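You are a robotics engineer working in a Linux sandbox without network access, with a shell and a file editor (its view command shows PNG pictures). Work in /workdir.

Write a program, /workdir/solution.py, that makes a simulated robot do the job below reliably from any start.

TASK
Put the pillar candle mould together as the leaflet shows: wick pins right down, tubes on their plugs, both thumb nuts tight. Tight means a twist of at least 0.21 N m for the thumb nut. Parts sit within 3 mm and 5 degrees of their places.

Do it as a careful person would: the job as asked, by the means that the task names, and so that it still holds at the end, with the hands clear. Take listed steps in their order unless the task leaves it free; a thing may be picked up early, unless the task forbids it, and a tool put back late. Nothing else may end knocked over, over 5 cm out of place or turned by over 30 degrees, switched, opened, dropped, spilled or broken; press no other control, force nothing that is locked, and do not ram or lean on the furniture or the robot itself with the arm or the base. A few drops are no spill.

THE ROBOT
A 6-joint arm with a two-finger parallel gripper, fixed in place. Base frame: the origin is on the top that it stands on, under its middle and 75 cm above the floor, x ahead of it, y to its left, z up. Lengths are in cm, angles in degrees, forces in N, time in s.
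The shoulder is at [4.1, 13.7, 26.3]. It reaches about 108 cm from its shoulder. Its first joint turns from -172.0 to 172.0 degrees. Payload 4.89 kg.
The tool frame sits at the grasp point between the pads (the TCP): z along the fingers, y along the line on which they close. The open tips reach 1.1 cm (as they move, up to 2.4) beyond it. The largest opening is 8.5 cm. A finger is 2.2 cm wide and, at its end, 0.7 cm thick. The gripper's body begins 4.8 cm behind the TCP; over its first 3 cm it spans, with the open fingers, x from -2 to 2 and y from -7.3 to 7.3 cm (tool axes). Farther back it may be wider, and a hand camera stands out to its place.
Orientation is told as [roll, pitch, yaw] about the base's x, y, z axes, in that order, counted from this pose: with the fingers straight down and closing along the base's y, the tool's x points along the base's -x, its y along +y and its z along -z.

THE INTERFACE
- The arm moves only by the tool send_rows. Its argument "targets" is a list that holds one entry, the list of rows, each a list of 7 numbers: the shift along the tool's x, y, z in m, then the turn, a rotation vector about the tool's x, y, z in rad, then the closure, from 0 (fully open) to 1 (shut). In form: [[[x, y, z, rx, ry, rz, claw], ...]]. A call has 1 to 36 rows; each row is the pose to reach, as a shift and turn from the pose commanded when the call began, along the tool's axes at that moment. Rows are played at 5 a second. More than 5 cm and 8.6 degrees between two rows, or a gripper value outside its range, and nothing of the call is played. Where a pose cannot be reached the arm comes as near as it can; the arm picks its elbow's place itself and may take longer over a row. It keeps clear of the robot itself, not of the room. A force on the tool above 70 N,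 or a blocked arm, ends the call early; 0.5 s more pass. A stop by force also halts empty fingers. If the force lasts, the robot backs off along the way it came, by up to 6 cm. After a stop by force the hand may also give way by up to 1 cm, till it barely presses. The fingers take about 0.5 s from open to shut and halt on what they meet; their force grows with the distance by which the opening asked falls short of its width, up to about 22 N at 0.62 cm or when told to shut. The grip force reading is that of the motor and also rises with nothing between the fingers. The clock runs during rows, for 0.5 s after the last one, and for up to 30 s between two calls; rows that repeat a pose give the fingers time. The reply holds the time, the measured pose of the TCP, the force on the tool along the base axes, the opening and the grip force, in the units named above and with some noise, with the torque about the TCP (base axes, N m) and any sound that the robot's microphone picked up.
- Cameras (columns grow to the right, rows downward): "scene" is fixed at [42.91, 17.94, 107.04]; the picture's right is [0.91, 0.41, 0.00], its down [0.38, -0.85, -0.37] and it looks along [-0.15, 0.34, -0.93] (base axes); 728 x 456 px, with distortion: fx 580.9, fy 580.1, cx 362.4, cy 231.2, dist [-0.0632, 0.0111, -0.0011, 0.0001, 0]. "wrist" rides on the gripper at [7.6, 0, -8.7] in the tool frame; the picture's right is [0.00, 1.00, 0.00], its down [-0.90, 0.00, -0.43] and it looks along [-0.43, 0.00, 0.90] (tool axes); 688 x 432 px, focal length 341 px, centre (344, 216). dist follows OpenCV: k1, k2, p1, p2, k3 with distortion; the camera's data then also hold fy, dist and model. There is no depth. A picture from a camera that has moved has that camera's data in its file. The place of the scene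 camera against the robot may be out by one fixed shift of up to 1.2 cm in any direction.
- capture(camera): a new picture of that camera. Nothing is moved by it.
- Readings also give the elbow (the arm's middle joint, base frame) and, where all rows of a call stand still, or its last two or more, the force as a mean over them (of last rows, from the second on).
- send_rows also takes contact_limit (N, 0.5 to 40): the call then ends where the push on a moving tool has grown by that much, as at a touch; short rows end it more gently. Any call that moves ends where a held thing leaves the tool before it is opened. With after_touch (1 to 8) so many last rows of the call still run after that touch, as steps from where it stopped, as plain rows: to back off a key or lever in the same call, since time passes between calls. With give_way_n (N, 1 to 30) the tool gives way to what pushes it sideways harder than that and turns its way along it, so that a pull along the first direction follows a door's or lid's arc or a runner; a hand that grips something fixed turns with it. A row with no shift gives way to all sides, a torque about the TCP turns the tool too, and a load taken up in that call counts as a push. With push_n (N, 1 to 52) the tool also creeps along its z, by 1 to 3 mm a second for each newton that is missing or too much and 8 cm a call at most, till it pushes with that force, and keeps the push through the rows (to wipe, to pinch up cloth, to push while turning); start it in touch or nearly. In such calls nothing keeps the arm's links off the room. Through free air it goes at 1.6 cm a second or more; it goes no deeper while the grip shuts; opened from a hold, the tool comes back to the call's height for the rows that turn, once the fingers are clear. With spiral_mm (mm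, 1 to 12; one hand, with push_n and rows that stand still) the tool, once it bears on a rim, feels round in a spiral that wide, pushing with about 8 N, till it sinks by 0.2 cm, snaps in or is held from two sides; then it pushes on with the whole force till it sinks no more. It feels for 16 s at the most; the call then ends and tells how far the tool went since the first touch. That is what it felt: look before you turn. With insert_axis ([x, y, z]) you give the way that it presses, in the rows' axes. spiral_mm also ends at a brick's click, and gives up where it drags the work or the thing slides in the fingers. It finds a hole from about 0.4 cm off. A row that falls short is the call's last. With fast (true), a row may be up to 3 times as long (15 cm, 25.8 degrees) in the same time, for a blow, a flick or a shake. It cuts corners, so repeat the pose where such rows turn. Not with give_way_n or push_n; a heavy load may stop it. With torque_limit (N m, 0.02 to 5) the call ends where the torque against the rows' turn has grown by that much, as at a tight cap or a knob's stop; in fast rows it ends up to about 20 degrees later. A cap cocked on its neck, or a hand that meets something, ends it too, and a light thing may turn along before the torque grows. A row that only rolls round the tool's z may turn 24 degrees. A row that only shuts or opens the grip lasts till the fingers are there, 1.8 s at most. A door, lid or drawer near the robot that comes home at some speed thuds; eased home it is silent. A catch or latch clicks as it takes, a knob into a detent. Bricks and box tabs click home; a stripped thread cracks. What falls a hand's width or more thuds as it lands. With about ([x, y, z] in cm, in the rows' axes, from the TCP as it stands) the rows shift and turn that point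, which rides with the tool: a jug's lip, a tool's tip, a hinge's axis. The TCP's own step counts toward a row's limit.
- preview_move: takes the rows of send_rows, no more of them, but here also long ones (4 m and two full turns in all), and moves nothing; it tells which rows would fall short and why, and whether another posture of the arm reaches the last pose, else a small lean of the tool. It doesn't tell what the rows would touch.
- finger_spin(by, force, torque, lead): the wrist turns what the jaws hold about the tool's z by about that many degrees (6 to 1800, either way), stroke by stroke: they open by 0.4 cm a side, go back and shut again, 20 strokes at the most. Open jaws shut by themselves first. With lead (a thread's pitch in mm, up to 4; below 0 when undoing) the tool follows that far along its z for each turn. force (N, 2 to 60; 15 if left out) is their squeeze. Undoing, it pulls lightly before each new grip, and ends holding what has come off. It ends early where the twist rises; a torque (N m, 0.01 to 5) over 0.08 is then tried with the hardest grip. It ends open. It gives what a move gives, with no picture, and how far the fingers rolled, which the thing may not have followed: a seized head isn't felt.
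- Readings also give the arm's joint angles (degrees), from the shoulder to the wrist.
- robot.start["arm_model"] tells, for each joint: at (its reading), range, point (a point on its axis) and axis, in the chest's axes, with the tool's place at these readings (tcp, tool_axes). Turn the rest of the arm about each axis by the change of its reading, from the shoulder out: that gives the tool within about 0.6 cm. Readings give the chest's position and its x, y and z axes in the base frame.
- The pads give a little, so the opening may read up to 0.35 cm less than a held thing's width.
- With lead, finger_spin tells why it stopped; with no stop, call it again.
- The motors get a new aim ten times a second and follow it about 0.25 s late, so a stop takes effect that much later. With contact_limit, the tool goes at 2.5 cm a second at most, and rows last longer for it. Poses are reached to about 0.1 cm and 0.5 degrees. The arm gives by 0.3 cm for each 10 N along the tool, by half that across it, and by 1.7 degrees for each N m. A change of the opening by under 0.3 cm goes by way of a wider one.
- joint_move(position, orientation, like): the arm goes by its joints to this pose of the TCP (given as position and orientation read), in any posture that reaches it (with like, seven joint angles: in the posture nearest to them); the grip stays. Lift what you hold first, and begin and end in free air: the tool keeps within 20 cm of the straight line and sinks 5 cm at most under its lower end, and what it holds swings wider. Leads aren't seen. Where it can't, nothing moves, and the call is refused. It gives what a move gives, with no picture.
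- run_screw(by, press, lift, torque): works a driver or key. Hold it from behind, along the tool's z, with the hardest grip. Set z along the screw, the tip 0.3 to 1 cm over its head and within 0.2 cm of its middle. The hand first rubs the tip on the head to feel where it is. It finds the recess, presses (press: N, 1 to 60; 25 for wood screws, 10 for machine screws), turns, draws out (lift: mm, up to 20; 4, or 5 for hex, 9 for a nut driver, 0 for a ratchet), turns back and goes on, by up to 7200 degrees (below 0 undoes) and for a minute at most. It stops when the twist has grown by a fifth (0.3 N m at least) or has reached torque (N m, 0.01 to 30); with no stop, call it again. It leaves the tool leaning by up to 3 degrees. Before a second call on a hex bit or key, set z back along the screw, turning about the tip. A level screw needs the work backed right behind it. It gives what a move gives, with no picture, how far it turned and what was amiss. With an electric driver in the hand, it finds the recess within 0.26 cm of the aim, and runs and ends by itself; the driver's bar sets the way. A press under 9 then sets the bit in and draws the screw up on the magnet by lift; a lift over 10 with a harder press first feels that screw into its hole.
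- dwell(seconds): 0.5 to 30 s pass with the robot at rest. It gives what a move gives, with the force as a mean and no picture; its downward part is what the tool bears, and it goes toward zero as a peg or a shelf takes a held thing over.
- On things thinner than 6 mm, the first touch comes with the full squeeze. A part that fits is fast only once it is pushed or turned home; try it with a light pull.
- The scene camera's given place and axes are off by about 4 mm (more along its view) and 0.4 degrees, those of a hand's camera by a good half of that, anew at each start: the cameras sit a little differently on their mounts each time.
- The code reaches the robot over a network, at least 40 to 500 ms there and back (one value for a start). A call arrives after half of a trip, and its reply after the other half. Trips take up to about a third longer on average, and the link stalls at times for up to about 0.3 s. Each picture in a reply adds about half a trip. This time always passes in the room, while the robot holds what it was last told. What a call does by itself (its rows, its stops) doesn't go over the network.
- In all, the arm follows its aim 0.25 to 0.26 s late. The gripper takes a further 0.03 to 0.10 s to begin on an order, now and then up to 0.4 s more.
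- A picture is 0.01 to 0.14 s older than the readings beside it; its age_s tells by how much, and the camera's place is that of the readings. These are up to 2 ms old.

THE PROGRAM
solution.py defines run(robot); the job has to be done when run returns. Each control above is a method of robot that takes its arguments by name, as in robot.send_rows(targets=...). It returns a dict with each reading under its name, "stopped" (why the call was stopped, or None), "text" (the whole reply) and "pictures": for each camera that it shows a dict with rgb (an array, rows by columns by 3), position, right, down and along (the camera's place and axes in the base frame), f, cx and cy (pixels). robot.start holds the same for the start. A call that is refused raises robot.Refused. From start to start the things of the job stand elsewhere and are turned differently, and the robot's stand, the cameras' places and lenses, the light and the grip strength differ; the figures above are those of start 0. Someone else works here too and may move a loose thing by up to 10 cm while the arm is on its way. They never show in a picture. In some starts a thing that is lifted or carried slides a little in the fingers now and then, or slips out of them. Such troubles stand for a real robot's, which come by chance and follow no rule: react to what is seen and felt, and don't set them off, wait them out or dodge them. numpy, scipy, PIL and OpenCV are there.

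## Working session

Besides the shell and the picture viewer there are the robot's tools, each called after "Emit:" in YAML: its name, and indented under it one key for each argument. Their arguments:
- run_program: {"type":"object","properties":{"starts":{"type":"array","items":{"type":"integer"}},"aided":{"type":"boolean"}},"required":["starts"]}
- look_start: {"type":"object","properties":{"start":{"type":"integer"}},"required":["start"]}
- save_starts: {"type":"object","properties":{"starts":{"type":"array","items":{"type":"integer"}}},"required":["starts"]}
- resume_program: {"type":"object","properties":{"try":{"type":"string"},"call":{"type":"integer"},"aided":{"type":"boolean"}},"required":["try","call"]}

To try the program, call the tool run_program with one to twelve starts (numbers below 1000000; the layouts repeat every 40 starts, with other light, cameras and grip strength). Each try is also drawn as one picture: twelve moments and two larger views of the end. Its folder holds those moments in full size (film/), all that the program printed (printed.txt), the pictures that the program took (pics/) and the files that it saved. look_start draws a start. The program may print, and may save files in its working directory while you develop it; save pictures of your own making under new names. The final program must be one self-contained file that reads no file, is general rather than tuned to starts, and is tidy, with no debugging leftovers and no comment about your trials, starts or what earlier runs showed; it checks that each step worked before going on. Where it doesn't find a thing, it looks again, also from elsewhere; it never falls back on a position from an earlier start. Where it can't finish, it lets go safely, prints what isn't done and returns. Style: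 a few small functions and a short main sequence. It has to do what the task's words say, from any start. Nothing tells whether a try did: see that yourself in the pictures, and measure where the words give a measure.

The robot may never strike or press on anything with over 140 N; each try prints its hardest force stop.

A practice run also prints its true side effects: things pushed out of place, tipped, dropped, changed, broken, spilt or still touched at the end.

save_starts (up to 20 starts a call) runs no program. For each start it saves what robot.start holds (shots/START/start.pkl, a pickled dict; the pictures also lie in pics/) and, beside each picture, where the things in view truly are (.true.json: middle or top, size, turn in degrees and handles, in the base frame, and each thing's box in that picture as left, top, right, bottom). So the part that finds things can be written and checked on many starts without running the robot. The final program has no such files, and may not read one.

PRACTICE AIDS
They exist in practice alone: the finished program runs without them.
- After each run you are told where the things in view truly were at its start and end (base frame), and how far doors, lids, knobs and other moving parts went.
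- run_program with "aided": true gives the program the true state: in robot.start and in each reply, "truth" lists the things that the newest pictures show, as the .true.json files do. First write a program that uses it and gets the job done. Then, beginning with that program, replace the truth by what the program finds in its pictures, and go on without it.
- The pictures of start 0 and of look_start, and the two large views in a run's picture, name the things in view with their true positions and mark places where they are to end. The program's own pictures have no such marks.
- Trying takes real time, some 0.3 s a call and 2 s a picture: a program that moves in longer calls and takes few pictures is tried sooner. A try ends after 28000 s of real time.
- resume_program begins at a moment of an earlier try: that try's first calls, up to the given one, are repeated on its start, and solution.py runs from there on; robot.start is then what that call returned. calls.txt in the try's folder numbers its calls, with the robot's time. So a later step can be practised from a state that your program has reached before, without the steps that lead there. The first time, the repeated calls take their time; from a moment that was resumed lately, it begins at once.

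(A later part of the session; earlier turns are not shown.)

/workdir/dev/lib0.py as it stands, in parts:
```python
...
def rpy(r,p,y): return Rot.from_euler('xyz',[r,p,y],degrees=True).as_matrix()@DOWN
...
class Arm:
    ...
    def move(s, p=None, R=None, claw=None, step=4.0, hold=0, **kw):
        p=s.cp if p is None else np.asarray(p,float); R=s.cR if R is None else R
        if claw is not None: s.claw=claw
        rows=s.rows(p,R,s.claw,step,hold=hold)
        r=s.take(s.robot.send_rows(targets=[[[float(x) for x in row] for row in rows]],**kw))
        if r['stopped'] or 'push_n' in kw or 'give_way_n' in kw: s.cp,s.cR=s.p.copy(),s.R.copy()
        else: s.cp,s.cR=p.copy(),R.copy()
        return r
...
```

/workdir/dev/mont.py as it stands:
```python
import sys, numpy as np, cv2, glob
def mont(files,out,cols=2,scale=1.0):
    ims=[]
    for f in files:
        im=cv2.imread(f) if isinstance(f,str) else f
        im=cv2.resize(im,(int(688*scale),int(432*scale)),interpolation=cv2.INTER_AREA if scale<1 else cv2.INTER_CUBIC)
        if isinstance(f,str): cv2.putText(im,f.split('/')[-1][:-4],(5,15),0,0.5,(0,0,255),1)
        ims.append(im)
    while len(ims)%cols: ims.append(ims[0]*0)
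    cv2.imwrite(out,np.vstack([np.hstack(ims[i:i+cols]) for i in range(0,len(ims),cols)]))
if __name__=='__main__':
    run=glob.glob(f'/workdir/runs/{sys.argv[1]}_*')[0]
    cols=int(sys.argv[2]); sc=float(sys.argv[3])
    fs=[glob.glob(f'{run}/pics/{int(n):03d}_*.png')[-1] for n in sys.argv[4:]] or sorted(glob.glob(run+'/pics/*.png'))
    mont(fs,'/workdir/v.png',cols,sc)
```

Emit:
run_program:
  starts: [6]
  aided: true

```text
start 6: the program ran to its end; ended at 178 s after 126 calls; force stops 0; side effects: none; picture: runs/005_start6/film.png
truly, at the start (base frame, cm): red sealing pad middle [28.1, -28.8, 1.9], turned 1.0 degrees; blue pouring plate middle [39.7, -13.7, 1.5], turned 177.0 degrees; wick pin middle [28.6, -87.5, 6.1], turned -75.0 degrees; mould tube middle [21.1, -71.5, 3.8], turned -124.0 degrees; wick pin middle [33.5, -86.2, 6.1], turned -75.0 degrees; mould tube middle [29.5, -68.5, 3.8], turned 36.0 degrees; wick pin middle [38.3, -84.8, 6.1], turned -75.0 degrees; mould tube middle [36.3, -76.9, 3.8], turned 10.0 degrees; thumb nut middle [41.2, -40.5, 0.9], turned -21.0 degrees; thumb nut middle [40.1, -62.7, 0.9], turned -7.0 degrees; mould base middle [27.8, -49.6, 6.2], turned -90.0 degrees
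truly, at the end (base frame, cm): red sealing pad middle [28.1, -28.8, 1.9], turned 1.0 degrees; blue pouring plate middle [39.7, -13.7, 1.5], turned 177.0 degrees; wick pin middle [28.6, -87.5, 6.1], turned -75.0 degrees; mould tube middle [21.1, -71.5, 3.8], turned -124.0 degrees; wick pin middle [33.5, -86.2, 6.1], turned -75.0 degrees; mould tube middle [29.5, -68.5, 3.8], turned 36.0 degrees; wick pin middle [38.3, -84.8, 6.1], turned -75.0 degrees; mould tube middle [36.3, -76.9, 3.8], turned 10.0 degrees; thumb nut middle [41.2, -40.5, 0.9], turned -21.0 degrees; thumb nut middle [40.1, -62.7, 0.9], turned -7.0 degrees; mould base middle [27.8, -49.6, 6.2], turned -90.0 degrees; pin block middle [33.6, -86.1, 1.3], turned -75.0 degrees; leaflet middle [56.2, -49.8, 13.3], turned -91.0 degrees
 gap 8.53 0.0  ['mean force: [0.02, -0.24, -0.33]']
mould tube t 131.8 p [ 20.88 -68.18  12.44] err [-0.22 -0.1  -0.17] [0.0, -15.0, -90.0] F [0.  0.2 0.9] [-0.02, 0.0, 0.03] gap 8.53 0.0  ['mean force: [0.17, -0.29, -0.29]']
mould tube t 138.7 p [ 21.49 -71.6   13.33] err [-0.24 -0.1   0.11] [0.1, 10.0, 0.2] F [-0.5  0.7 -0.1] [-0.04, -0.01, 0.01] gap 8.53 0.0  ['mean force: [0.06, 0.12, -0.2]']
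wick pin t 145.4 p [ 28.62 -85.18  18.2 ] err [0.02 0.01 0.  ] [-0.1, 0.0, -90.1] F [ 0.2  0.3 -0.2] [-0.01, 0.02, 0.01] gap 8.53 0.0  ['mean force: [-0.08, -0.02, -0.13]']
wick pin t 148.7 p [ 28.47 -86.05  19.89] err [-0.13  3.84  1.71] [0.3, 3.9, -90.0] F [ 0.1 -0.4 -0.2] [0.0, 0.01, 0.02] gap 8.53 0.0  ['out of reach, approached as far as the arm can: row 1 (row 1: joint 3 at its end (1 is at the shoulder); short by 1.3 cm and 6.0 degrees)']
wick pin t 153.6 p [ 28.49 -82.13  17.23] err [-0.11  0.01  0.04] [-0.1, -14.9, -90.0] F [-0.1  0.   0.2] [0.01, -0.02, -0.03] gap 8.53 0.1  ['mean force: [0.26, -0.36, -0.36]']
wick pin t 159.7 p [ 28.29 -87.21  18.42] err [-0.13  0.29  0.01] [-0.2, 9.8, 0.0] F [-0.6  0.  -0.1] [0.01, 0.0, 0.0] gap 8.53 0.0  ['mean force: [-0.31, 0.02, -0.05]']
0 t 165.2 p [ 15.04 -59.92  24.83] err [0. 0. 0.] [-0.1, 0.0, -70.1] F [-0.5  0.4  0.4] [-0.01, 0.01, -0.01] gap 8.53 0.0  ['mean force: [0.16, -0.19, -0.09]']
0.2 t 166.9 p [ 15.04 -59.92  24.83] err [0. 0. 0.] [-0.1, 0.0, -70.1] F [0.2 0.1 0. ] [0.01, 0.01, 0.02] gap 6.8 0.0  ['mean force: [0.1, -0.04, 0.1]']
0.365 t 168.6 p [ 15.05 -59.92  24.83] err [0.01 0.   0.  ] [-0.1, 0.0, -70.1] F [ 0.4  0.1 -0.1] [0.0, 0.02, 0.02] gap 5.38 0.1  ['mean force: [0.2, -0.02, -0.07]']
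0.52 t 170.5 p [ 15.04 -59.92  24.83] err [-0.01  0.    0.  ] [-0.1, 0.0, -70.1] F [ 0.8 -0.3  0.8] [0.02, 0.01, 0.0] gap 4.14 0.2  ['mean force: [0.15, 0.09, 0.04]']
0.65 t 172.2 p [ 15.05 -59.92  24.83] err [0.01 0.   0.  ] [-0.1, 0.0, -70.1] F [ 0.4 -0.1  0.3] [0.01, 0.03, -0.03] gap 2.98 0.1  ['mean force: [-0.02, 0.03, 0.2]']
0.8 t 174.0 p [ 15.04 -59.92  24.83] err [-0.01  0.    0.  ] [-0.1, 0.0, -70.1] F [0.8 0.5 0.4] [-0.02, 0.02, 0.01] gap 1.72 0.0  ['mean force: [-0.24, 0.12, 0.32]']
0.95 t 175.7 p [ 15.04 -59.92  24.83] err [0. 0. 0.] [-0.1, 0.0, -70.1] F [ 0.4 -1.   0.1] [0.01, 0.05, -0.02] gap 0.44 0.0  ['mean force: [0.1, 0.0, 0.09]']
1.0 t 177.4 p [ 15.05 -59.92  24.83] err [0.01 0.   0.  ] [-0.1, 0.0, -70.1] F [-0.2  0.8 -0.4] [-0.02, 0.02, 0.0] gap 0.0 25.7  ['mean force: [-0.08, -0.16, 0.03]']
```

```bash
cd /workdir; sed 's/gap.*mean force.*//' runs/005_start6/printed.txt | cut -c1-130 | head -24; python - <<'EOF'
import pickle,sys; sys.path.insert(0,'dev')
from mont import mont
L=pickle.load(open('runs/005_start6/log.pkl','rb'))
print([(i,l[0]) for i,l in enumerate(L)])
g=lambda i:L[i][1]['pictures']['wrist']['rgb'][...,::-1]
mont([g(i) for i in (3,14,18,21,24,27,30,40)],'v.png',2,1)
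EOF
```

```text
{'name': 'mould base', 'centre': [27.8, -49.6, 6.2], 'size': [25.0, 9.0, 12.4], 'yaw': -90.0, 'tilt': 0, 'foot_top_z': [0.0, 12.4]
base t 6.5 p [ 26.23 -45.    30.6 ] err [ 0.05  0.15 -0.09] [0.1, 9.7, -70.3] F [-0.9 -0.2  0.1] [0.0, 0.03, 0.0] 
base t 9.6 p [ 18.36 -49.74  29.51] err [ 0.2  -0.14  0.08] [0.3, -0.2, 0.1] F [0.8 0.2 0. ] [0.0, 0.0, -0.01] 
base t 11.7 p [ 23.72 -49.76  17.55] err [-0.04 -0.16 -0.15] [-0.1, 0.0, 0.1] F [ 0.8 -0.3  0.4] [0.02, -0.02, -0.03] 
base t 13.9 p [ 30.92 -49.26  17.92] err [ 0.14  0.34 -0.02] [-0.3, 25.1, -0.1] F [ 0.1 -0.5 -0.8] [0.01, 0.0, -0.02] 
base t 16.5 p [ 19.08 -49.81  17.03] err [-0.11 -0.21  0.15] [0.2, -14.8, -0.3] F [-0.5  0.2  1.2] [0.02, -0.02, -0.02] 
base t 18.6 p [ 24.78 -55.2   17.95] err [0.07 0.08 0.02] [19.8, 5.1, 0.2] F [ 0.1  0.1 -0.3] [0.04, 0.02, 0.01] 
base t 21.8 p [ 27.42 -49.81  21.23] err [-0.19  0.12  0.07] [-0.1, 14.8, 59.9] F [ 0.3 -0.1  0.6] [0.01, 0.0, -0.01] 
base t 26.9 p [ 27.82 -49.35  21.14] err [ 0.02 -0.13 -0.02] [0.2, 15.0, -89.8] F [-0.3  0.1 -0.1] [-0.01, 0.03, 0.01] 
base t 30.6 p [ 31.89 -49.6   17.57] err [ 0.05  0.   -0.13] [0.1, -0.1, 179.9] F [-0.1  0.7  0.2] [0.01, 0.02, 0.01] 
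base t 32.7 p [ 24.83 -49.45  18.22] err [0.01 0.15 0.28] [0.0, 24.8, 180.0] F [-0.7 -0.2 -0.9] [0.01, 0.03, -0.02] 
base t 35.0 p [ 37.44 -49.49  29.19] err [ 0.    0.11 -0.24] [0.0, 0.2, -180.0] F [0.  0.1 0. ] [-0.02, -0.01, -0.02] 
base t 37.2 p [ 30.56 -55.53  17.99] err [-0.33 -0.25  0.06] [-20.0, 5.0, -179.8] F [0.4 0.7 0.7] [0.01, -0.01, 0.01] 
base t 40.9 p [ 28.28 -42.98  23.12] err [ 0.48 -0.    0.  ] [-0.2, 0.2, -90.1] F [ 0.5  0.6 -0.2] [0.03, -0.01, 0.02] 
red sealing pad t 44.8 p [ 28.18 -26.62  13.79] err [ 0.08 -0.13 -0.21] [0.1, -0.1, -90.1] F [-0.2  0.1  0.1] [0.02, -0.04, 0.02] 
red sealing pad t 49.9 p [ 28.14 -31.05  14.06] err [0.04 0.14 0.08] [-0.1, 21.9, -90.1] F [ 0.6 -0.7  0. ] [0.01, -0.01, 0.02] 
red sealing pad t 55.4 p [ 28.06 -23.48  13.18] err [-0.04 -0.04  0.19] [0.1, -14.9, -90.1] F [-0.3  0.   0.2] [0.0, 0.02, -0.02] 
red sealing pad t 62.4 p [ 28.05 -28.68  14.05] err [ 0.13  0.12 -0.16] [0.1, 9.8, -0.2] F [0.  0.4 0.7] [0.01, 0.01, 0.02] 
blue pouring plate t 69.5 p [ 39.63 -12.46  11.83] err [-0.07 -0.21  0.04] [0.0, -0.2, -90.0] F [-0.2 -0.4  0.3] [0.0, -0.02, -0.0
blue pouring plate t 75.0 p [ 39.81 -16.11  11.7 ] err [0.11 0.1  0.11] [0.0, 21.9, -89.7] F [-0.8 -0.7  0.5] [-0.01, -0.02, 0.02]
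blue pouring plate t 80.9 p [39.85 -9.5  10.87] err [ 0.15  0.13 -0.2 ] [-0.1, -14.8, -90.2] F [-0.6 -1.   0.1] [-0.01, 0.03, 0.01
blue pouring plate t 88.2 p [ 39.94 -13.8   12.04] err [-0.12 -0.1   0.15] [-0.4, 10.1, 0.0] F [-0.7  0.9  0.5] [-0.02, -0.02, -0.
thumb nut t 95.4 p [ 41.46 -39.    11.03] err [ 0.26  0.05 -0.16] [0.2, 0.0, -89.9] F [ 0.  -0.2  0.2] [0.03, -0.03, 0.03] 
thumb nut t 100.9 p [ 40.92 -42.97  10.97] err [-0.28  0.04 -0.02] [0.0, 21.8, -90.1] F [ 0.4 -0.4  0.7] [0.01, 0.0, -0.04] 
[(0, 'over'), (1, 'base'), (2, 'base'), (3, 'base'), (4, 'base'), (5, 'base'), (6, 'base'), (7, 'base'), (8, 'base'), (9, 'base'), (10, 'base'), (11, 'base'), (12, 'base'), (13, 'base'), (14, 'red sealing pad'), (15, 'red sealing pad'), (16, 'red sealing pad'), (17, 'red sealing pad'), (18, 'blue pouring plate'), (19, 'blue pouring plate'), (20, 'blue pouring plate'), (21, 'blue pouring plate'), (22, 'thumb nut'), (23, 'thumb nut'), (24, 'thumb nut'), (25, 'thumb nut'), (26, 'mould tube'), (27, 'mould tube'), (28, 'mould tube'), (29, 'mould tube'), (30, 'wick pin'), (31, 'wick pin'), (32, 'wick pin'), (33, 'wick pin'), (34, 'claw'), (35, 'claw'), (36, 'claw'), (37, 'claw'), (38, 'claw'), (39, 'claw'), (40, 'claw'), (41, 'claw')]
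```

View /workdir/v.png

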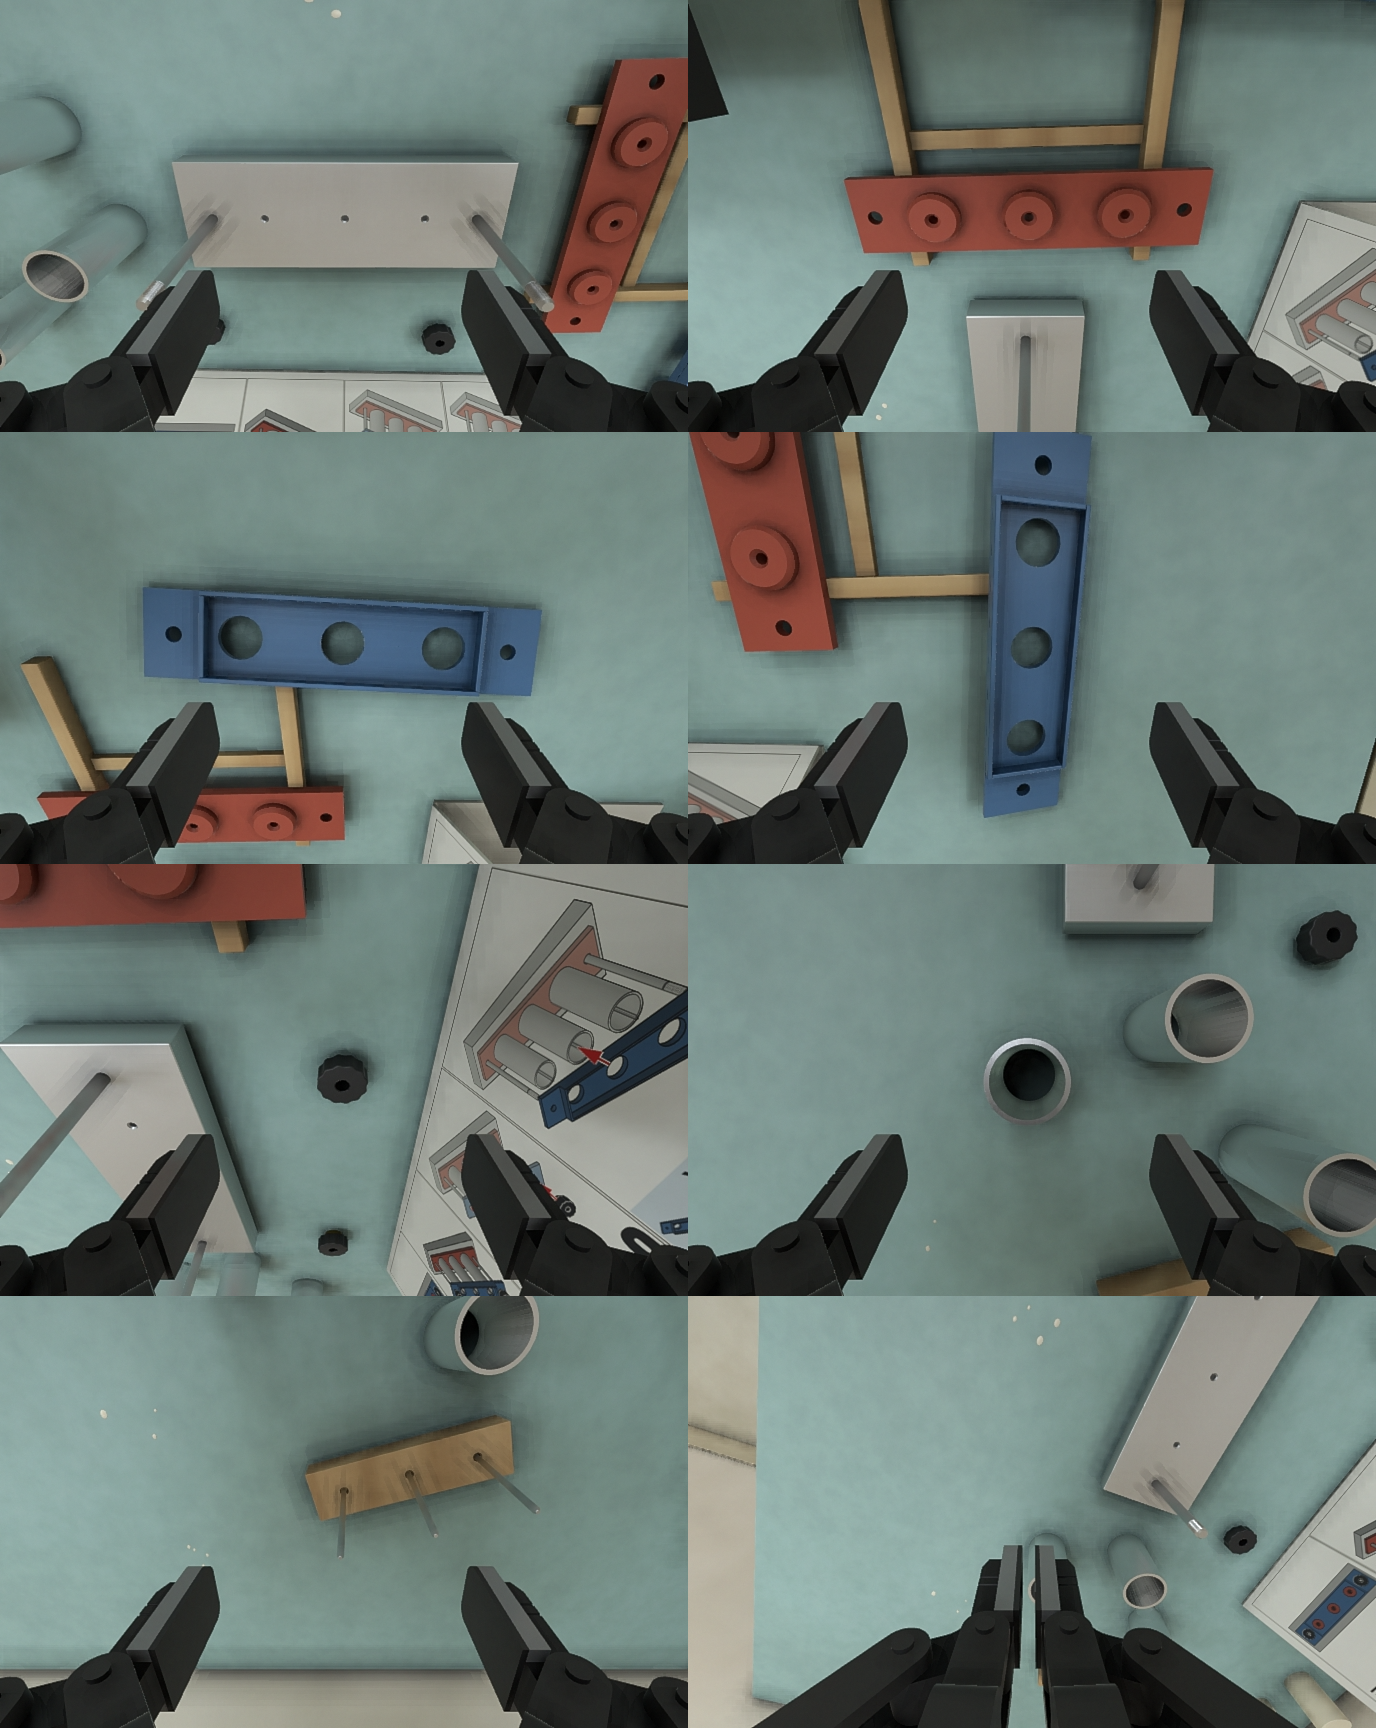

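```bash
cd /workdir; python - <<'EOF'
import pickle,sys,cv2,numpy as np; sys.path.insert(0,'dev')
L=pickle.load(open('runs/005_start6/log.pkl','rb'))
g=lambda i:L[i][1]['pictures']['wrist']['rgb'][...,::-1]
def cr(im,u,v,r,gain=1): return cv2.resize(np.clip(im[v-r:v+r,u-r:u+r]*float(gain),0,255).astype('uint8'),(350,350),interpolation=cv2.INTER_CUBIC)
lf=cv2.imread('runs/003_start1/pics/048_wrist.png')
ims=[cr(g(3),538,293,25),cr(g(21),75,125,42),cr(g(21),350,55,52,1.3),cr(g(24),343,215,32,2),
cr(g(30),520,200,25),cr(g(30),412,185,25),cr(lf,135,182,35,1.5),cr(lf,120,320,50),cr(lf,240,410,22),cr(g(24),333,378,20,2),cr(g(24),125,245,40),cr(g(14),190,215,30)]
cv2.imwrite('v.png',np.vstack([np.hstack(ims[i:i+4]) for i in (0,4,8)]))
EOF
```

```text
(no output)
```

View /workdir/v.png

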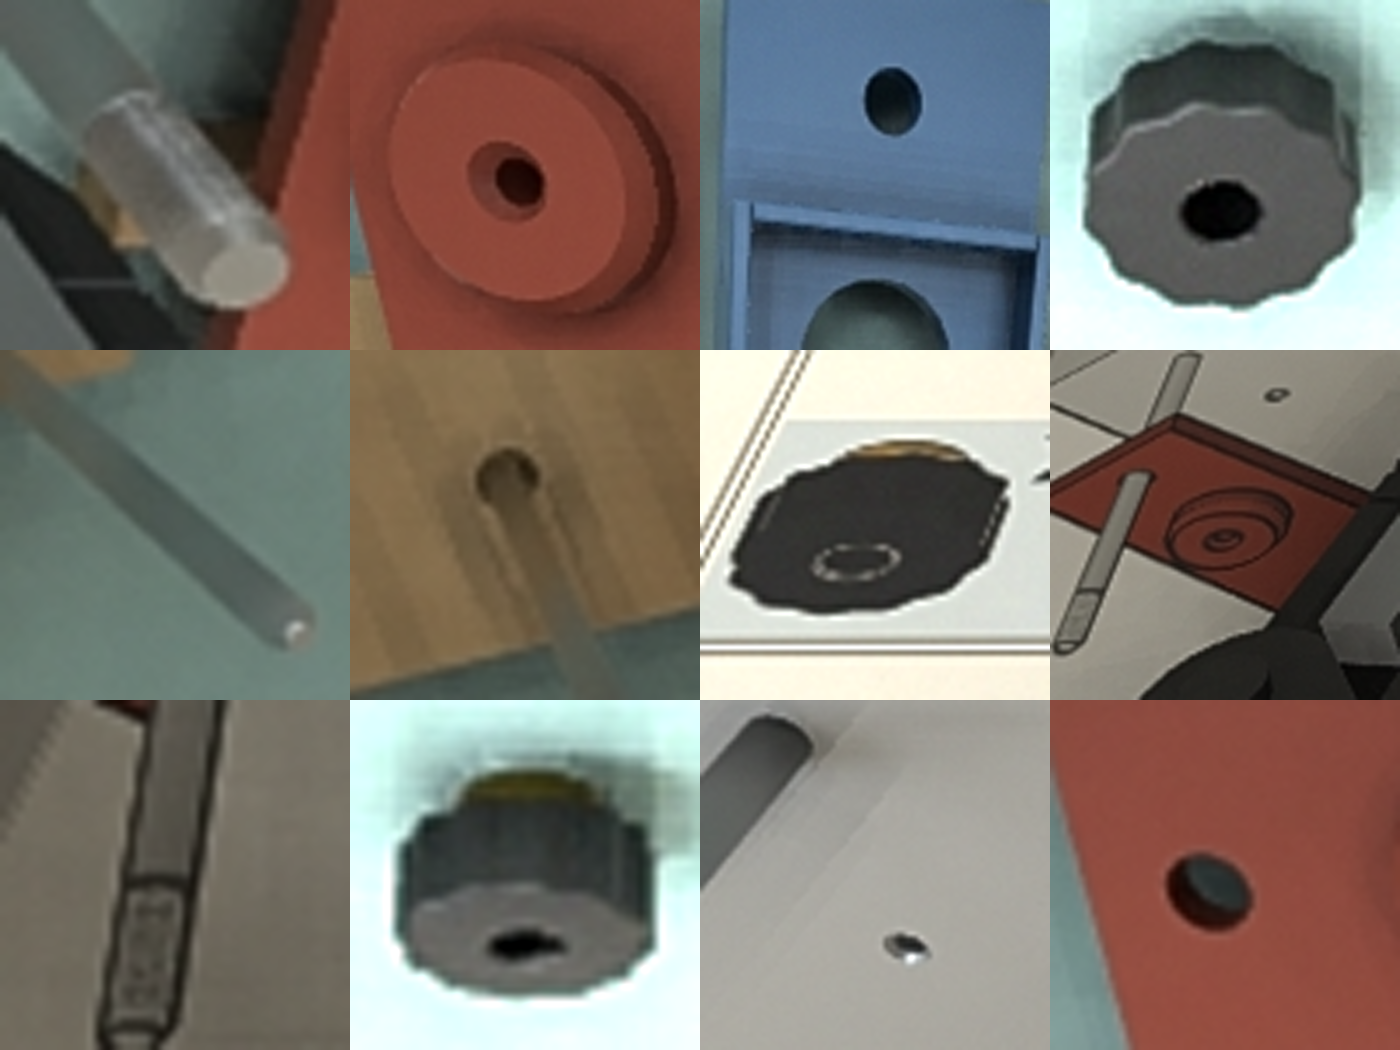

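```bash
cd /workdir; cat > dev/vis0.py <<'EOF'
import numpy as np, cv2, pickle
from scipy.spatial.transform import Rotation as Rot
np.set_printoptions(precision=3, suppress=True, linewidth=160)
def pose(p=(0,0,0),rv=(0,0,0)):
    T=np.eye(4); T[:3,:3]=cv2.Rodrigues(np.radians(np.array(rv,float)))[0]; T[:3,3]=p; return T
def ap(T,P): return np.asarray(P,float)@T[:3,:3].T+T[:3,3]
inv=np.linalg.inv
class View:
    def __init__(s,pic):
        s.rgb=np.asarray(pic['rgb']).astype(np.float32)
        s.given=np.eye(4); s.given[:3,:3]=Rot.from_matrix(np.c_[pic['right'],pic['down'],pic['along']]).as_matrix(); s.given[:3,3]=pic['position']
        s.T=s.given; s.f=pic['f']; s.c=np.array([pic['cx'],pic['cy']])-0.5
    def px(s,Q): return Q[...,:2]/np.maximum(Q[...,2:],0.1)*s.f+s.c
    def project(s,P): return s.px(ap(inv(s.T),P))
def line(a,b,n):
    a,b=np.array(a,float),np.array(b,float); t=(np.arange(n)[:,None]+.5)/n
    return np.c_[a+(b-a)*t,np.tile((b-a)/np.linalg.norm(b-a),(n,1))]
def rect(hx,hy,z,nx=30,ny=12):
    c=[(-hx,-hy,z),(hx,-hy,z),(hx,hy,z),(-hx,hy,z)]
    return np.vstack([line(c[i],c[(i+1)%4],(nx,ny)[i%2]) for i in range(4)])
def circle(x,r,z,n=20,y=0):
    a=np.arange(n)*2*np.pi/n; s=np.sign(r); r=abs(r)
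    return np.c_[x+r*np.cos(a),y+r*np.sin(a),0*a+z,-s*np.sin(a),s*np.cos(a),0*a]
def search(v,uv,n,w,reach):
    t=np.arange(-reach-1,reach+1.01,0.25)
    g=(uv[:,None]+n[:,None]*t[:,None]).astype(np.float32)
    prof=sum(cv2.remap(v.rgb,g+(np.c_[-n[:,1],n[:,0]]*k)[:,None].astype(np.float32),None,cv2.INTER_CUBIC,borderMode=cv2.BORDER_REPLICATE) for k in(-0.8,0,0.8))/3
    d=prof[:,:-6]-prof[:,6:]; t=t[3:-3]
    d=np.linalg.norm(d,axis=2) if w is None else d@np.array(w,float)
    k=np.argmax(d[:,1:-1],1)+1; i=np.arange(len(k)); a,b,c=d[i,k-1],d[i,k],d[i,k+1]
    ok=(b>=a)&(b>=c)&(b>6)&(uv>4).all(1)&(uv<np.array([684,428])).all(1)
    return t[k]+0.125*(a-c)/np.minimum(a-2*b+c,-1e-6)*ok,ok
def fit(model,x,sig,views,w,reaches=(6,4,2,1.5,1.5,1.5)):
    x=np.array(x,float); x0=x.copy(); sig=np.array(sig,float)
    def proj(x,v):
        M,E=model(x,v); return v.px(ap(M,E[:,:3]))
    for reach in reaches:
        Js=[];rs=[];info=[]
        for v in views:
            M,E=model(x,v); uv=v.px(ap(M,E[:,:3])); t=v.px(ap(M,E[:,:3]+.01*E[:,3:]))-uv; t/=np.linalg.norm(t,axis=1)[:,None]
            n=np.c_[-t[:,1],t[:,0]]; off,ok=search(v,uv,n,w,reach)
            J=np.stack([((proj(x+e*1e-3,v)-uv)*n).sum(1)*1e3 for e in np.eye(len(x))],1)
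            Js.append(J[ok]); rs.append(off[ok]); info.append((uv,n,off,ok))
        J=np.vstack(Js); r=np.concatenate(rs); dx=0*x
        for sc in np.geomspace(reach,0.3,6):
            W=1/(1+((r-J@dx)/sc)**2)**2/0.3**2
            H=J.T@(J*W[:,None])+np.diag(sig**-2.); dx=np.linalg.solve(H,J.T@(W*r)+(x0-x)/sig**2)
        x+=dx
    return x,info,np.sqrt(np.diag(inv(H)))
def draw(v,inf,z=2):
    im=cv2.resize(v.rgb.astype('uint8')[...,::-1],None,fx=z,fy=z,interpolation=cv2.INTER_CUBIC)
    for p,n,o,k in zip(*inf):
        if abs(p).max()<2000: cv2.circle(im,tuple(int(a) for a in ((p+.5)*z-.5)*16),16,(0,255,0) if k and abs(o)<0.6 else (0,255,255) if k else (255,0,255),-1,cv2.LINE_AA,4)
    return im
EOF
cat > dev/g1.py <<'EOF'
from vis0 import *
L=pickle.load(open('../runs/005_start6/log.pkl','rb'))
V=[View(l[1]['pictures']['wrist']) for l in L]
def m(x,v):
    v.f=340.7*(1+x[12]/100)
    return inv(v.given@pose(x[:3],x[3:6]))@pose(x[6:9],(0,0,x[9]))@pose(rv=(x[13],x[14],0)),rect(x[10],x[11],0)
for sig in ([.3]*3+[.4]*3+[1,1,.5,2,.1,.1,1e-4,1e-4,1e-4],[.3]*3+[.4]*3+[1,1,.5,2,.1,.1,1,1,1]):
    x,info,sd=fit(m,[0]*6+[27.8,-49.6,2,-90,12.5,4.5,0,0,0],sig,V[:14],(2,-1,0))
    print(x);print(sd)
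    print([(int(i[3].sum()),round(float(np.median(abs(i[2][i[3]]))),2)) for i in info])
def tool(r):
    T=np.eye(4); T[:3,:3]=Rot.from_euler('xyz',r['orientation'],degrees=True).as_matrix()@np.diag([-1,1,-1]); T[:3,3]=r['position']; return T
for v,l in list(zip(V,L))[:14:2]:
    X=inv(tool(l[2]))@v.given; Y=X@pose(x[:3],x[3:6])
    print(X[:3,3],X[:3,2],X[:3,0],Y[:3,3],Y[:3,2])
EOF
cd dev; python g1.py
```

```text
[  0.162   0.094   0.277   0.33   -0.137   0.222  27.767 -49.71    2.064 -90.118  12.527   4.504  -0.      0.     -0.   ]
[0.012 0.008 0.031 0.015 0.02  0.059 0.001 0.002 0.006 0.062 0.013 0.005 0.    0.    0.   ]
[(83, 0.1), (83, 0.06), (80, 0.19), (82, 0.22), (77, 0.27), (80, 0.21), (78, 0.16), (83, 0.06), (84, 0.12), (81, 0.23), (77, 0.11), (80, 0.33), (78, 0.25), (84, 0.26)]
[  0.182   0.083   0.241   0.308  -0.169   0.132  27.757 -49.713   2.083 -90.041  12.553   4.507  -0.13    0.551  -0.004]
[0.013 0.008 0.031 0.014 0.021 0.06  0.001 0.003 0.007 0.063 0.019 0.007 0.144 0.043 0.024]
[(83, 0.08), (83, 0.06), (80, 0.14), (82, 0.16), (76, 0.27), (80, 0.14), (78, 0.18), (83, 0.06), (84, 0.16), (81, 0.27), (77, 0.1), (81, 0.08), (78, 0.12), (84, 0.24)]
[ 7.538 -0.106 -8.631] [-0.432  0.001  0.902] [ 0.002  1.    -0.   ] [ 7.359  0.076 -8.45 ] [-0.427 -0.002  0.904]
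[ 7.65  -0.071 -8.627] [-0.431 -0.     0.902] [0.001 1.    0.001] [ 7.472  0.11  -8.445] [-0.426 -0.003  0.905]
[ 7.618 -0.101 -8.6  ] [-0.432 -0.001  0.902] [0.001 1.    0.001] [ 7.439  0.081 -8.419] [-0.427 -0.004  0.904]
[ 7.65  -0.106 -8.639] [-0.431  0.     0.902] [0.003 1.    0.001] [ 7.472  0.076 -8.457] [-0.427 -0.003  0.904]
[ 7.491 -0.082 -8.636] [-0.431  0.001  0.902] [ 0.002  1.    -0.001] [ 7.312  0.1   -8.454] [-0.426 -0.002  0.905]
[ 7.46   0.06  -8.659] [-0.428  0.001  0.904] [0.002 1.    0.   ] [ 7.282  0.242 -8.477] [-0.423 -0.002  0.906]
[ 7.515  0.078 -8.655] [-0.43   0.003  0.903] [ 0.003  1.    -0.002] [ 7.336  0.261 -8.473] [-0.425 -0.     0.905]
```

```bash
cd /workdir; cat dev/lib0.py > solution.py; cat >> solution.py <<'EOF'
def run(robot):
    a=Arm(robot); log=[]
    def go(p,R=None):
        r=a.move(p,R,hold=3); r2=robot.dwell(seconds=1.0); c=robot.capture(camera='wrist')
        log.append((a.cp.copy(),a.cR.copy(),r,r2,c))
    a.move([*a.p[:2],30]); go([24,-50,18],rpy(0,0,0))
    for d in (0.1,0.2,0.3,0.5,1,2,3,4,6,8,4,0): go([24+d,-50,18])
    for d in (0.2,1,3,6,10,0): go([24,-50,18+d])
    for d in (0.2,1,3,6,0): go([24,-50+d,18])
    for d in (1,5,15,45,90,0): go([24,-50,18],rpy(0,0,-d))
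    pickle.dump(log,open('log.pkl','wb'))
EOF
```

```text
(no output)
```

Emit:
run_program:
  starts: [6]
  aided: true

```text
start 6: the program ran to its end; ended at 100 s after 91 calls; force stops 0; side effects: none; picture: runs/006_start6/film.png
truly, at the start (base frame, cm): red sealing pad middle [28.1, -28.8, 1.9], turned 1.0 degrees; blue pouring plate middle [39.7, -13.7, 1.5], turned 177.0 degrees; wick pin middle [28.6, -87.5, 6.1], turned -75.0 degrees; mould tube middle [21.1, -71.5, 3.8], turned -124.0 degrees; wick pin middle [33.5, -86.2, 6.1], turned -75.0 degrees; mould tube middle [29.5, -68.5, 3.8], turned 36.0 degrees; wick pin middle [38.3, -84.8, 6.1], turned -75.0 degrees; mould tube middle [36.3, -76.9, 3.8], turned 10.0 degrees; thumb nut middle [41.2, -40.5, 0.9], turned -21.0 degrees; thumb nut middle [40.1, -62.7, 0.9], turned -7.0 degrees; mould base middle [27.8, -49.6, 6.2], turned -90.0 degrees
truly, at the end (base frame, cm): red sealing pad middle [28.1, -28.8, 1.9], turned 1.0 degrees; blue pouring plate middle [39.7, -13.7, 1.5], turned 177.0 degrees; wick pin middle [28.6, -87.5, 6.1], turned -75.0 degrees; mould tube middle [21.1, -71.5, 3.8], turned -124.0 degrees; wick pin middle [33.5, -86.2, 6.1], turned -75.0 degrees; mould tube middle [29.5, -68.5, 3.8], turned 36.0 degrees; wick pin middle [38.3, -84.8, 6.1], turned -75.0 degrees; mould tube middle [36.3, -76.9, 3.8], turned 10.0 degrees; thumb nut middle [41.2, -40.5, 0.9], turned -21.0 degrees; thumb nut middle [40.1, -62.7, 0.9], turned -7.0 degrees; mould base middle [27.8, -49.6, 6.2], turned -90.0 degrees; plate rest middle [28.0, -24.0, 0.6], turned -89.0 degrees; leaflet middle [56.2, -49.8, 13.3], turned -91.0 degrees; pin block middle [33.6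, -86.1, 1.3], turned -75.0 degrees
```

```bash
cd /workdir/dev; cat > g2.py <<'EOF'
from vis0 import *
np.set_printoptions(precision=2,floatmode='fixed',sign=' ')
L=pickle.load(open('../runs/006_start6/log.pkl','rb'))
def tool(r):
    T=np.eye(4); T[:3,:3]=Rot.from_euler('xyz',r['orientation'],degrees=True).as_matrix()@np.diag([-1,1,-1]); T[:3,3]=r['position']; return T
def d(A,B): return np.r_[A[:3,3]-B[:3,3],Rot.from_matrix(A[:3,:3]@B[:3,:3].T).as_rotvec(degrees=True)]
X=None
for cp,cR,r,r2,c in L:
    C=np.eye(4);C[:3,:3]=cR;C[:3,3]=cp
    v=View(c['pictures']['wrist'])
    if X is None: X=inv(tool(r2))@v.given
    m=lambda x,v:(inv(v.given@pose([0.162,0.094,0.277],[0.33,-0.137,0.222]))@pose(x[:3],(0,0,x[3])),rect(12.52,4.505,0,60,30))
    x,info,sd=fit(m,[27.8,-49.6,2,-90],[1,1,1,2],[v],(2,-1,0))
    print(cp,'meas-cmd',d(tool(r2),C),'settle %.2f'%abs(d(tool(r2),tool(r))[:3]).max(),'cam-meas',d(v.given@inv(X),tool(r2)),'base',x-[27.8,-49.6,2,-90])
EOF
python g2.py
```

```text
[ 24.00 -50.00  18.00] meas-cmd [-0.14 -0.05 -0.12  0.00  0.00  0.00] settle 0.01 cam-meas [ 0.00  0.00  0.00 -0.00 -0.00  0.00] base [-0.10 -0.10  0.14 -0.13]
[ 24.10 -50.00  18.00] meas-cmd [-0.14 -0.07 -0.13  0.00  0.00  0.00] settle 0.00 cam-meas [ 0.02  0.04  0.01  0.02 -0.01  0.02] base [-0.05 -0.07  0.13 -0.12]
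[ 24.20 -50.00  18.00] meas-cmd [-0.07  0.02 -0.09  0.00  0.00  0.00] settle 0.01 cam-meas [ 0.03  0.01 -0.01  0.01 -0.01  0.01] base [-0.06 -0.09  0.12 -0.08]
[ 24.30 -50.00  18.00] meas-cmd [-0.02  0.00 -0.10  0.00  0.00  0.00] settle 0.01 cam-meas [ 0.04 -0.00  0.03  0.03  0.01  0.01] base [-0.08 -0.11  0.13 -0.13]
[ 24.50 -50.00  18.00] meas-cmd [-0.01 -0.02  0.02  0.00  0.00  0.00] settle 0.00 cam-meas [ 0.03  0.02  0.00  0.02  0.00  0.02] base [-0.07 -0.09  0.12 -0.12]
[ 25.00 -50.00  18.00] meas-cmd [ 0.01  0.07  0.00  0.00  0.00  0.00] settle 0.00 cam-meas [ 0.03  0.03  0.00  0.03  0.00  0.03] base [-0.06 -0.07  0.11 -0.11]
[ 26.00 -50.00  18.00] meas-cmd [-0.04  0.09 -0.01  0.00  0.00  0.00] settle 0.00 cam-meas [ 0.01  0.04  0.01  0.01  0.01  0.03] base [-0.06 -0.08  0.09 -0.11]
[ 27.00 -50.00  18.00] meas-cmd [ 0.01  0.17 -0.13  0.00  0.00  0.00] settle 0.00 cam-meas [-0.01  0.04  0.02  0.01  0.01  0.01] base [-0.06 -0.07  0.13 -0.14]
[ 28.00 -50.00  18.00] meas-cmd [-0.05  0.06 -0.07  0.00  0.00  0.00] settle 0.01 cam-meas [ 0.01  0.03  0.00  0.02 -0.01  0.01] base [-0.07 -0.09  0.09 -0.12]
[ 30.00 -50.00  18.00] meas-cmd [-0.03  0.07  0.19  0.00  0.00  0.00] settle 0.01 cam-meas [ 0.04  0.02 -0.02  0.01  0.00  0.02] base [-0.06 -0.08  0.06 -0.14]
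[ 32.00 -50.00  18.00] meas-cmd [ 0.05  0.13  0.21  0.00  0.00  0.00] settle 0.01 cam-meas [ 0.01  0.00 -0.03  0.03  0.01  0.00] base [-0.09 -0.09  0.04 -0.11]
[ 28.00 -50.00  18.00] meas-cmd [ 0.09  0.11  0.04  0.00  0.00  0.00] settle 0.00 cam-meas [ 0.01  0.03  0.02  0.01 -0.01  0.01] base [-0.06 -0.08  0.08 -0.12]
[ 24.00 -50.00  18.00] meas-cmd [-0.05 -0.04  0.19  0.00  0.00  0.00] settle 0.00 cam-meas [ 0.05  0.07 -0.02  0.01  0.00  0.04] base [-0.03 -0.07  0.11 -0.11]
[ 24.00 -50.00  18.20] meas-cmd [-0.08 -0.12  0.06  0.00  0.00  0.00] settle 0.00 cam-meas [ 0.02  0.04  0.01  0.02 -0.01  0.02] base [-0.06 -0.08  0.09 -0.12]
[ 24.00 -50.00  19.00] meas-cmd [-0.07  0.06  0.03  0.00  0.00  0.00] settle 0.00 cam-meas [ 0.05  0.01 -0.01 -0.01  0.00  0.03] base [-0.05 -0.09  0.13 -0.10]
[ 24.00 -50.00  21.00] meas-cmd [-0.14  0.04 -0.13  0.00  0.00  0.00] settle 0.00 cam-meas [ 0.05  0.03  0.00  0.02 -0.01  0.02] base [-0.03 -0.07  0.12 -0.11]
[ 24.00 -50.00  24.00] meas-cmd [ 0.03 -0.11 -0.04  0.00  0.00  0.00] settle 0.00 cam-meas [ 0.02  0.00  0.00  0.02  0.00 -0.00] base [-0.07 -0.10  0.10 -0.00]
[ 24.00 -50.00  28.00] meas-cmd [ 0.02 -0.03 -0.06  0.00  0.00  0.00] settle 0.01 cam-meas [ 0.01 -0.02  0.01  0.02  0.00  0.02] base [-0.06 -0.10  0.06 -0.07]
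[ 24.00 -50.00  18.00] meas-cmd [ 0.06  0.23 -0.16  0.00  0.00  0.00] settle 0.00 cam-meas [ 0.05  0.02 -0.02  0.03  0.01  0.02] base [-0.03 -0.09  0.10 -0.12]
[ 24.00 -49.80  18.00] meas-cmd [ 0.09  0.14 -0.09  0.00  0.00  0.00] settle 0.01 cam-meas [ 0.02  0.03  0.00  0.02 -0.01  0.02] base [-0.06 -0.08  0.10 -0.12]
[ 24.00 -49.00  18.00] meas-cmd [ 0.16  0.12 -0.17  0.00  0.00  0.00] settle 0.01 cam-meas [ 0.00  0.05  0.03  0.01 -0.01  0.00] base [-0.05 -0.07  0.12 -0.10]
[ 24.00 -47.00  18.00] meas-cmd [ 0.22  0.15 -0.09  0.00  0.00  0.00] settle 0.00 cam-meas [ 0.00  0.02  0.02  0.02 -0.01 -0.01] base [-0.07 -0.09  0.12 -0.08]
[ 24.00 -44.00  18.00] meas-cmd [ 0.08  0.33 -0.14  0.00  0.00  0.00] settle 0.00 cam-meas [ 0.04  0.00  0.00  0.03 -0.02 -0.00] base [-0.08 -0.12  0.10 -0.12]
[ 24.00 -50.00  18.00] meas-cmd [ 0.12  0.38  0.03  0.00  0.00  0.00] settle 0.00 cam-meas [ 0.05  0.01  0.03  0.01 -0.01  0.01] base [-0.04 -0.10  0.14 -0.12]
[ 24.00 -50.00  18.00] meas-cmd [ 0.13  0.29  0.06  0.00  0.00  0.00] settle 0.01 cam-meas [ 0.02 -0.01 -0.00  0.03  0.00  0.01] base [-0.07 -0.11  0.13 -0.11]
[ 24.00 -50.00  18.00] meas-cmd [ 0.05  0.28  0.02  0.00  0.00 -0.10] settle 0.00 cam-meas [ 0.02 -0.01  0.02  0.03  0.01  0.02] base [-0.07 -0.12  0.12 -0.11]
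[ 24.00 -50.00  18.00] meas-cmd [ 0.03  0.20  0.00  0.00  0.00  0.10] settle 0.01 cam-meas [ 0.03 -0.01  0.03  0.04 -0.01  0.03] base [-0.07 -0.10  0.12 -0.09]
[ 24.00 -50.00  18.00] meas-cmd [-0.05  0.07  0.01  0.00  0.00  0.00] settle 0.01 cam-meas [ 0.09 -0.08 -0.00  0.08 -0.07 -0.03] base [-0.03 -0.06  0.12 -0.12]
[ 24.00 -50.00  18.00] meas-cmd [ 0.00 -0.02  0.05  0.00  0.00  0.10] settle 0.00 cam-meas [ 0.04 -0.20 -0.00  0.08 -0.11 -0.01] base [-0.03 -0.06  0.13 -0.10]
[ 24.00 -50.00  18.00] meas-cmd [ 0.00 -0.02  0.01  0.10  0.00  0.00] settle 0.00 cam-meas [ 0.04 -0.01 -0.00  0.03  0.01  0.01] base [-0.07 -0.11  0.11 -0.04]
```

```bash
cd /workdir/dev; cat >> vis0.py <<'EOF'
def tool(r):
    T=np.eye(4); T[:3,:3]=Rot.from_euler('xyz',r['orientation'],degrees=True).as_matrix()@np.diag([-1,1,-1]); T[:3,3]=r['position']; return T
X0=pose((7.56,0,-8.63),(0,-25.5,0))@pose(rv=(0,0,90))
def load(n):
    import glob
    L=pickle.load(open(glob.glob(f'/workdir/runs/{n}_*/log.pkl')[0],'rb')); V=[]
    for l in L:
        v=View(l[1]['pictures']['wrist']); v.tool=tool(l[2]); v.gap=l[2]['finger_gap']; v.tag=l[0]; v.truth=l[1].get('truth'); V.append(v)
    return V
EOF
cat > g1.py <<'EOF'
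from vis0 import *
V=load('005')
def m(x,v):
    v.f=340.7*(1+x[12]/100)
    return inv(v.tool@X0@pose(x[:3],x[3:6]))@pose(x[6:9],(0,0,x[9]))@pose(rv=(x[13],x[14],0)),rect(x[10],x[11],0,60,24)
for sig in ([.3]*3+[.4]*3+[1,1,.5,2,.1,.1,1,1,1],[.3]*3+[.4]*3+[1,1,.5,2,.1,.1,1e-4,1e-4,1e-4]):
    x,info,sd=fit(m,[0]*6+[27.8,-49.6,2,-90,12.5,4.5,0,0,0],sig,V[:14],(2,-1,0))
    print(x);print(sd)
    print([(int(i[3].sum()),round(float(np.median(abs(i[2][i[3]]))),2)) for i in info])
print(X0@pose(x[:3],x[3:6]))
G=[]
for i in range(40):
    s=pickle.load(open(f'../shots/{i}/start.pkl','rb')); D=inv(X0)@inv(tool(s))@View(s['pictures']['wrist']).given
    G.append(np.r_[D[:3,3],Rot.from_matrix(D[:3,:3]).as_rotvec(degrees=True),s['pictures']['wrist']['f']])
print(np.mean(G,0),np.std(G,0))
EOF
python g1.py
```

```text
[  0.11    0.097   0.24    0.341  -0.009   0.122  27.804 -49.598   2.108 -90.122  12.526   4.498   0.019   0.328   0.016]
[0.01  0.006 0.024 0.011 0.017 0.044 0.001 0.002 0.004 0.046 0.014 0.005 0.115 0.03  0.017]
[(167, 0.13), (166, 0.25), (161, 0.13), (162, 0.15), (154, 0.1), (158, 0.15), (157, 0.14), (166, 0.15), (164, 0.21), (161, 0.14), (154, 0.08), (163, 0.32), (159, 0.2), (166, 0.13)]
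[  0.115   0.092   0.236   0.332  -0.021   0.189  27.806 -49.599   2.108 -90.193  12.53    4.502   0.      0.     -0.   ]
[0.009 0.006 0.023 0.011 0.015 0.043 0.001 0.002 0.004 0.045 0.009 0.004 0.    0.    0.   ]
[(167, 0.13), (166, 0.27), (162, 0.17), (162, 0.16), (154, 0.14), (158, 0.16), (157, 0.12), (166, 0.19), (164, 0.18), (161, 0.22), (155, 0.09), (163, 0.34), (159, 0.22), (166, 0.11)]
[[-0.003 -0.905 -0.425  7.375]
 [ 1.    -0.003 -0.     0.115]
 [-0.001 -0.425  0.905 -8.457]
 [ 0.     0.     0.     1.   ]]
[ -0.016  -0.015  -0.002   0.014  -0.005  -0.005 340.7  ] [0.073 0.077 0.04  0.039 0.045 0.055 0.   ]
```

```bash
cd /workdir/dev; cat > g1.py <<'EOF'
from vis0 import *
V=load('005')
for src in ('tool','given'):
  def m(x,v):
    T=(v.tool@X0 if src=='tool' else v.given)@inv(X0); T=T.copy(); T[:3,:3]=pose(rv=x[15:18])[:3,:3]@T[:3,:3]
    return inv(T@X0@pose(x[:3],x[3:6]))@pose(x[6:9],(0,0,x[9]))@pose(rv=(x[13],x[14],0)),rect(x[10],x[11],0,60,24)
  for w in ((2,-1,0),(1,0,0),(2,-2,0)):
    sig=[.3]*3+[.4]*3+[1,1,.5,2,.1,.1,1,1,1,.3,.3,.3]
    x,info,sd=fit(m,[0]*6+[27.8,-49.6,2,-90,12.5,4.5,0,0,0,0,0,0],sig,V[:14],w)
    print(src,w,x)
    print([(round(float(np.median(abs(i[2][i[3]]))),2)) for i in info])
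    if src=='tool' and w[1]==-1:
      for i in info: print([round(float(np.median(i[2][a:b])),2) for a,b in((0,60),(60,84),(84,144),(144,168))],[round(float(np.median(abs(np.diff(i[2][a:b])))),2) for a,b in((0,60),(60,84),(84,144),(144,168))])
EOF
python g1.py
```

```text
tool (2, -1, 0) [  0.092   0.12    0.292   0.388   0.022   0.09   27.832 -49.644   2.107 -90.188  12.505   4.489   0.      0.451  -0.123  -0.138  -0.085  -0.099]
[0.13, 0.2, 0.11, 0.15, 0.08, 0.16, 0.13, 0.14, 0.17, 0.14, 0.11, 0.08, 0.14, 0.14]
[0.05, -0.12, 0.23, 0.03] [0.05, 0.05, 0.1, 0.07]
[0.3, 0.03, -0.13, -0.14] [0.05, 0.06, 0.08, 0.07]
[0.07, 0.17, 0.08, -0.04] [0.0, 0.28, 0.01, 0.32]
[0.01, 0.33, -0.08, 0.26] [0.02, 0.08, 0.03, 0.06]
[0.02, -0.21, -0.26, 0.02] [0.02, 0.03, 0.01, 0.01]
[-0.07, 0.38, -0.05, 0.2] [0.02, 0.05, 0.03, 0.06]
[0.04, 0.04, -0.1, 0.33] [0.28, 0.06, 0.06, 0.33]
[-0.13, -0.12, 0.17, 0.08] [0.03, 0.06, 0.06, 0.05]
[-0.1, 0.12, 0.21, -0.26] [0.07, 0.02, 0.09, 0.06]
[-0.18, -0.28, 0.01, -0.25] [0.02, 0.06, 0.02, 0.06]
[0.07, 0.49, 0.05, -0.34] [0.01, 0.02, 0.01, 0.03]
[0.01, -0.16, -0.08, -0.43] [0.01, 0.23, 0.01, 0.25]
[-0.05, -0.81, -0.09, 0.17] [0.06, 0.13, 0.14, 0.28]
[-0.02, -0.0, 0.2, 0.12] [0.18, 0.04, 0.13, 0.01]
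tool (1, 0, 0) [  0.089   0.121   0.297   0.39    0.027   0.09   27.831 -49.647   2.106 -90.188  12.502   4.487   0.      0.464  -0.129  -0.144  -0.083  -0.101]
[0.12, 0.2, 0.11, 0.15, 0.08, 0.16, 0.13, 0.16, 0.16, 0.12, 0.1, 0.08, 0.14, 0.14]
tool (2, -2, 0) [  0.105   0.081   0.117   0.291  -0.008   0.229  27.83  -49.631   2.156 -90.24   12.584   4.545   0.     -0.126  -0.014  -0.083  -0.026  -0.016]
[0.19, 0.23, 0.21, 0.23, 0.34, 0.19, 0.22, 0.19, 0.2, 0.28, 0.2, 0.08, 0.21, 0.15]
given (2, -1, 0) [  0.154   0.07    0.281   0.286  -0.115   0.138  27.775 -49.682   2.08  -90.24   12.527   4.497   0.      0.56    0.065   0.098  -0.045  -0.197]
[0.09, 0.06, 0.08, 0.24, 0.19, 0.18, 0.13, 0.06, 0.16, 0.33, 0.07, 0.05, 0.13, 0.15]
given (1, 0, 0) [  0.154   0.071   0.284   0.288  -0.114   0.139  27.775 -49.682   2.077 -90.245  12.524   4.496   0.      0.573   0.061   0.095  -0.045  -0.201]
[0.09, 0.06, 0.07, 0.24, 0.18, 0.18, 0.13, 0.06, 0.16, 0.35, 0.07, 0.05, 0.13, 0.15]
given (2, -2, 0) [  0.128   0.054   0.102   0.23   -0.062   0.169  27.766 -49.69    2.128 -90.202  12.607   4.552   0.     -0.093   0.101   0.077   0.043  -0.153]
[0.18, 0.16, 0.18, 0.26, 0.16, 0.19, 0.23, 0.24, 0.19, 0.36, 0.17, 0.08, 0.24, 0.18]
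```

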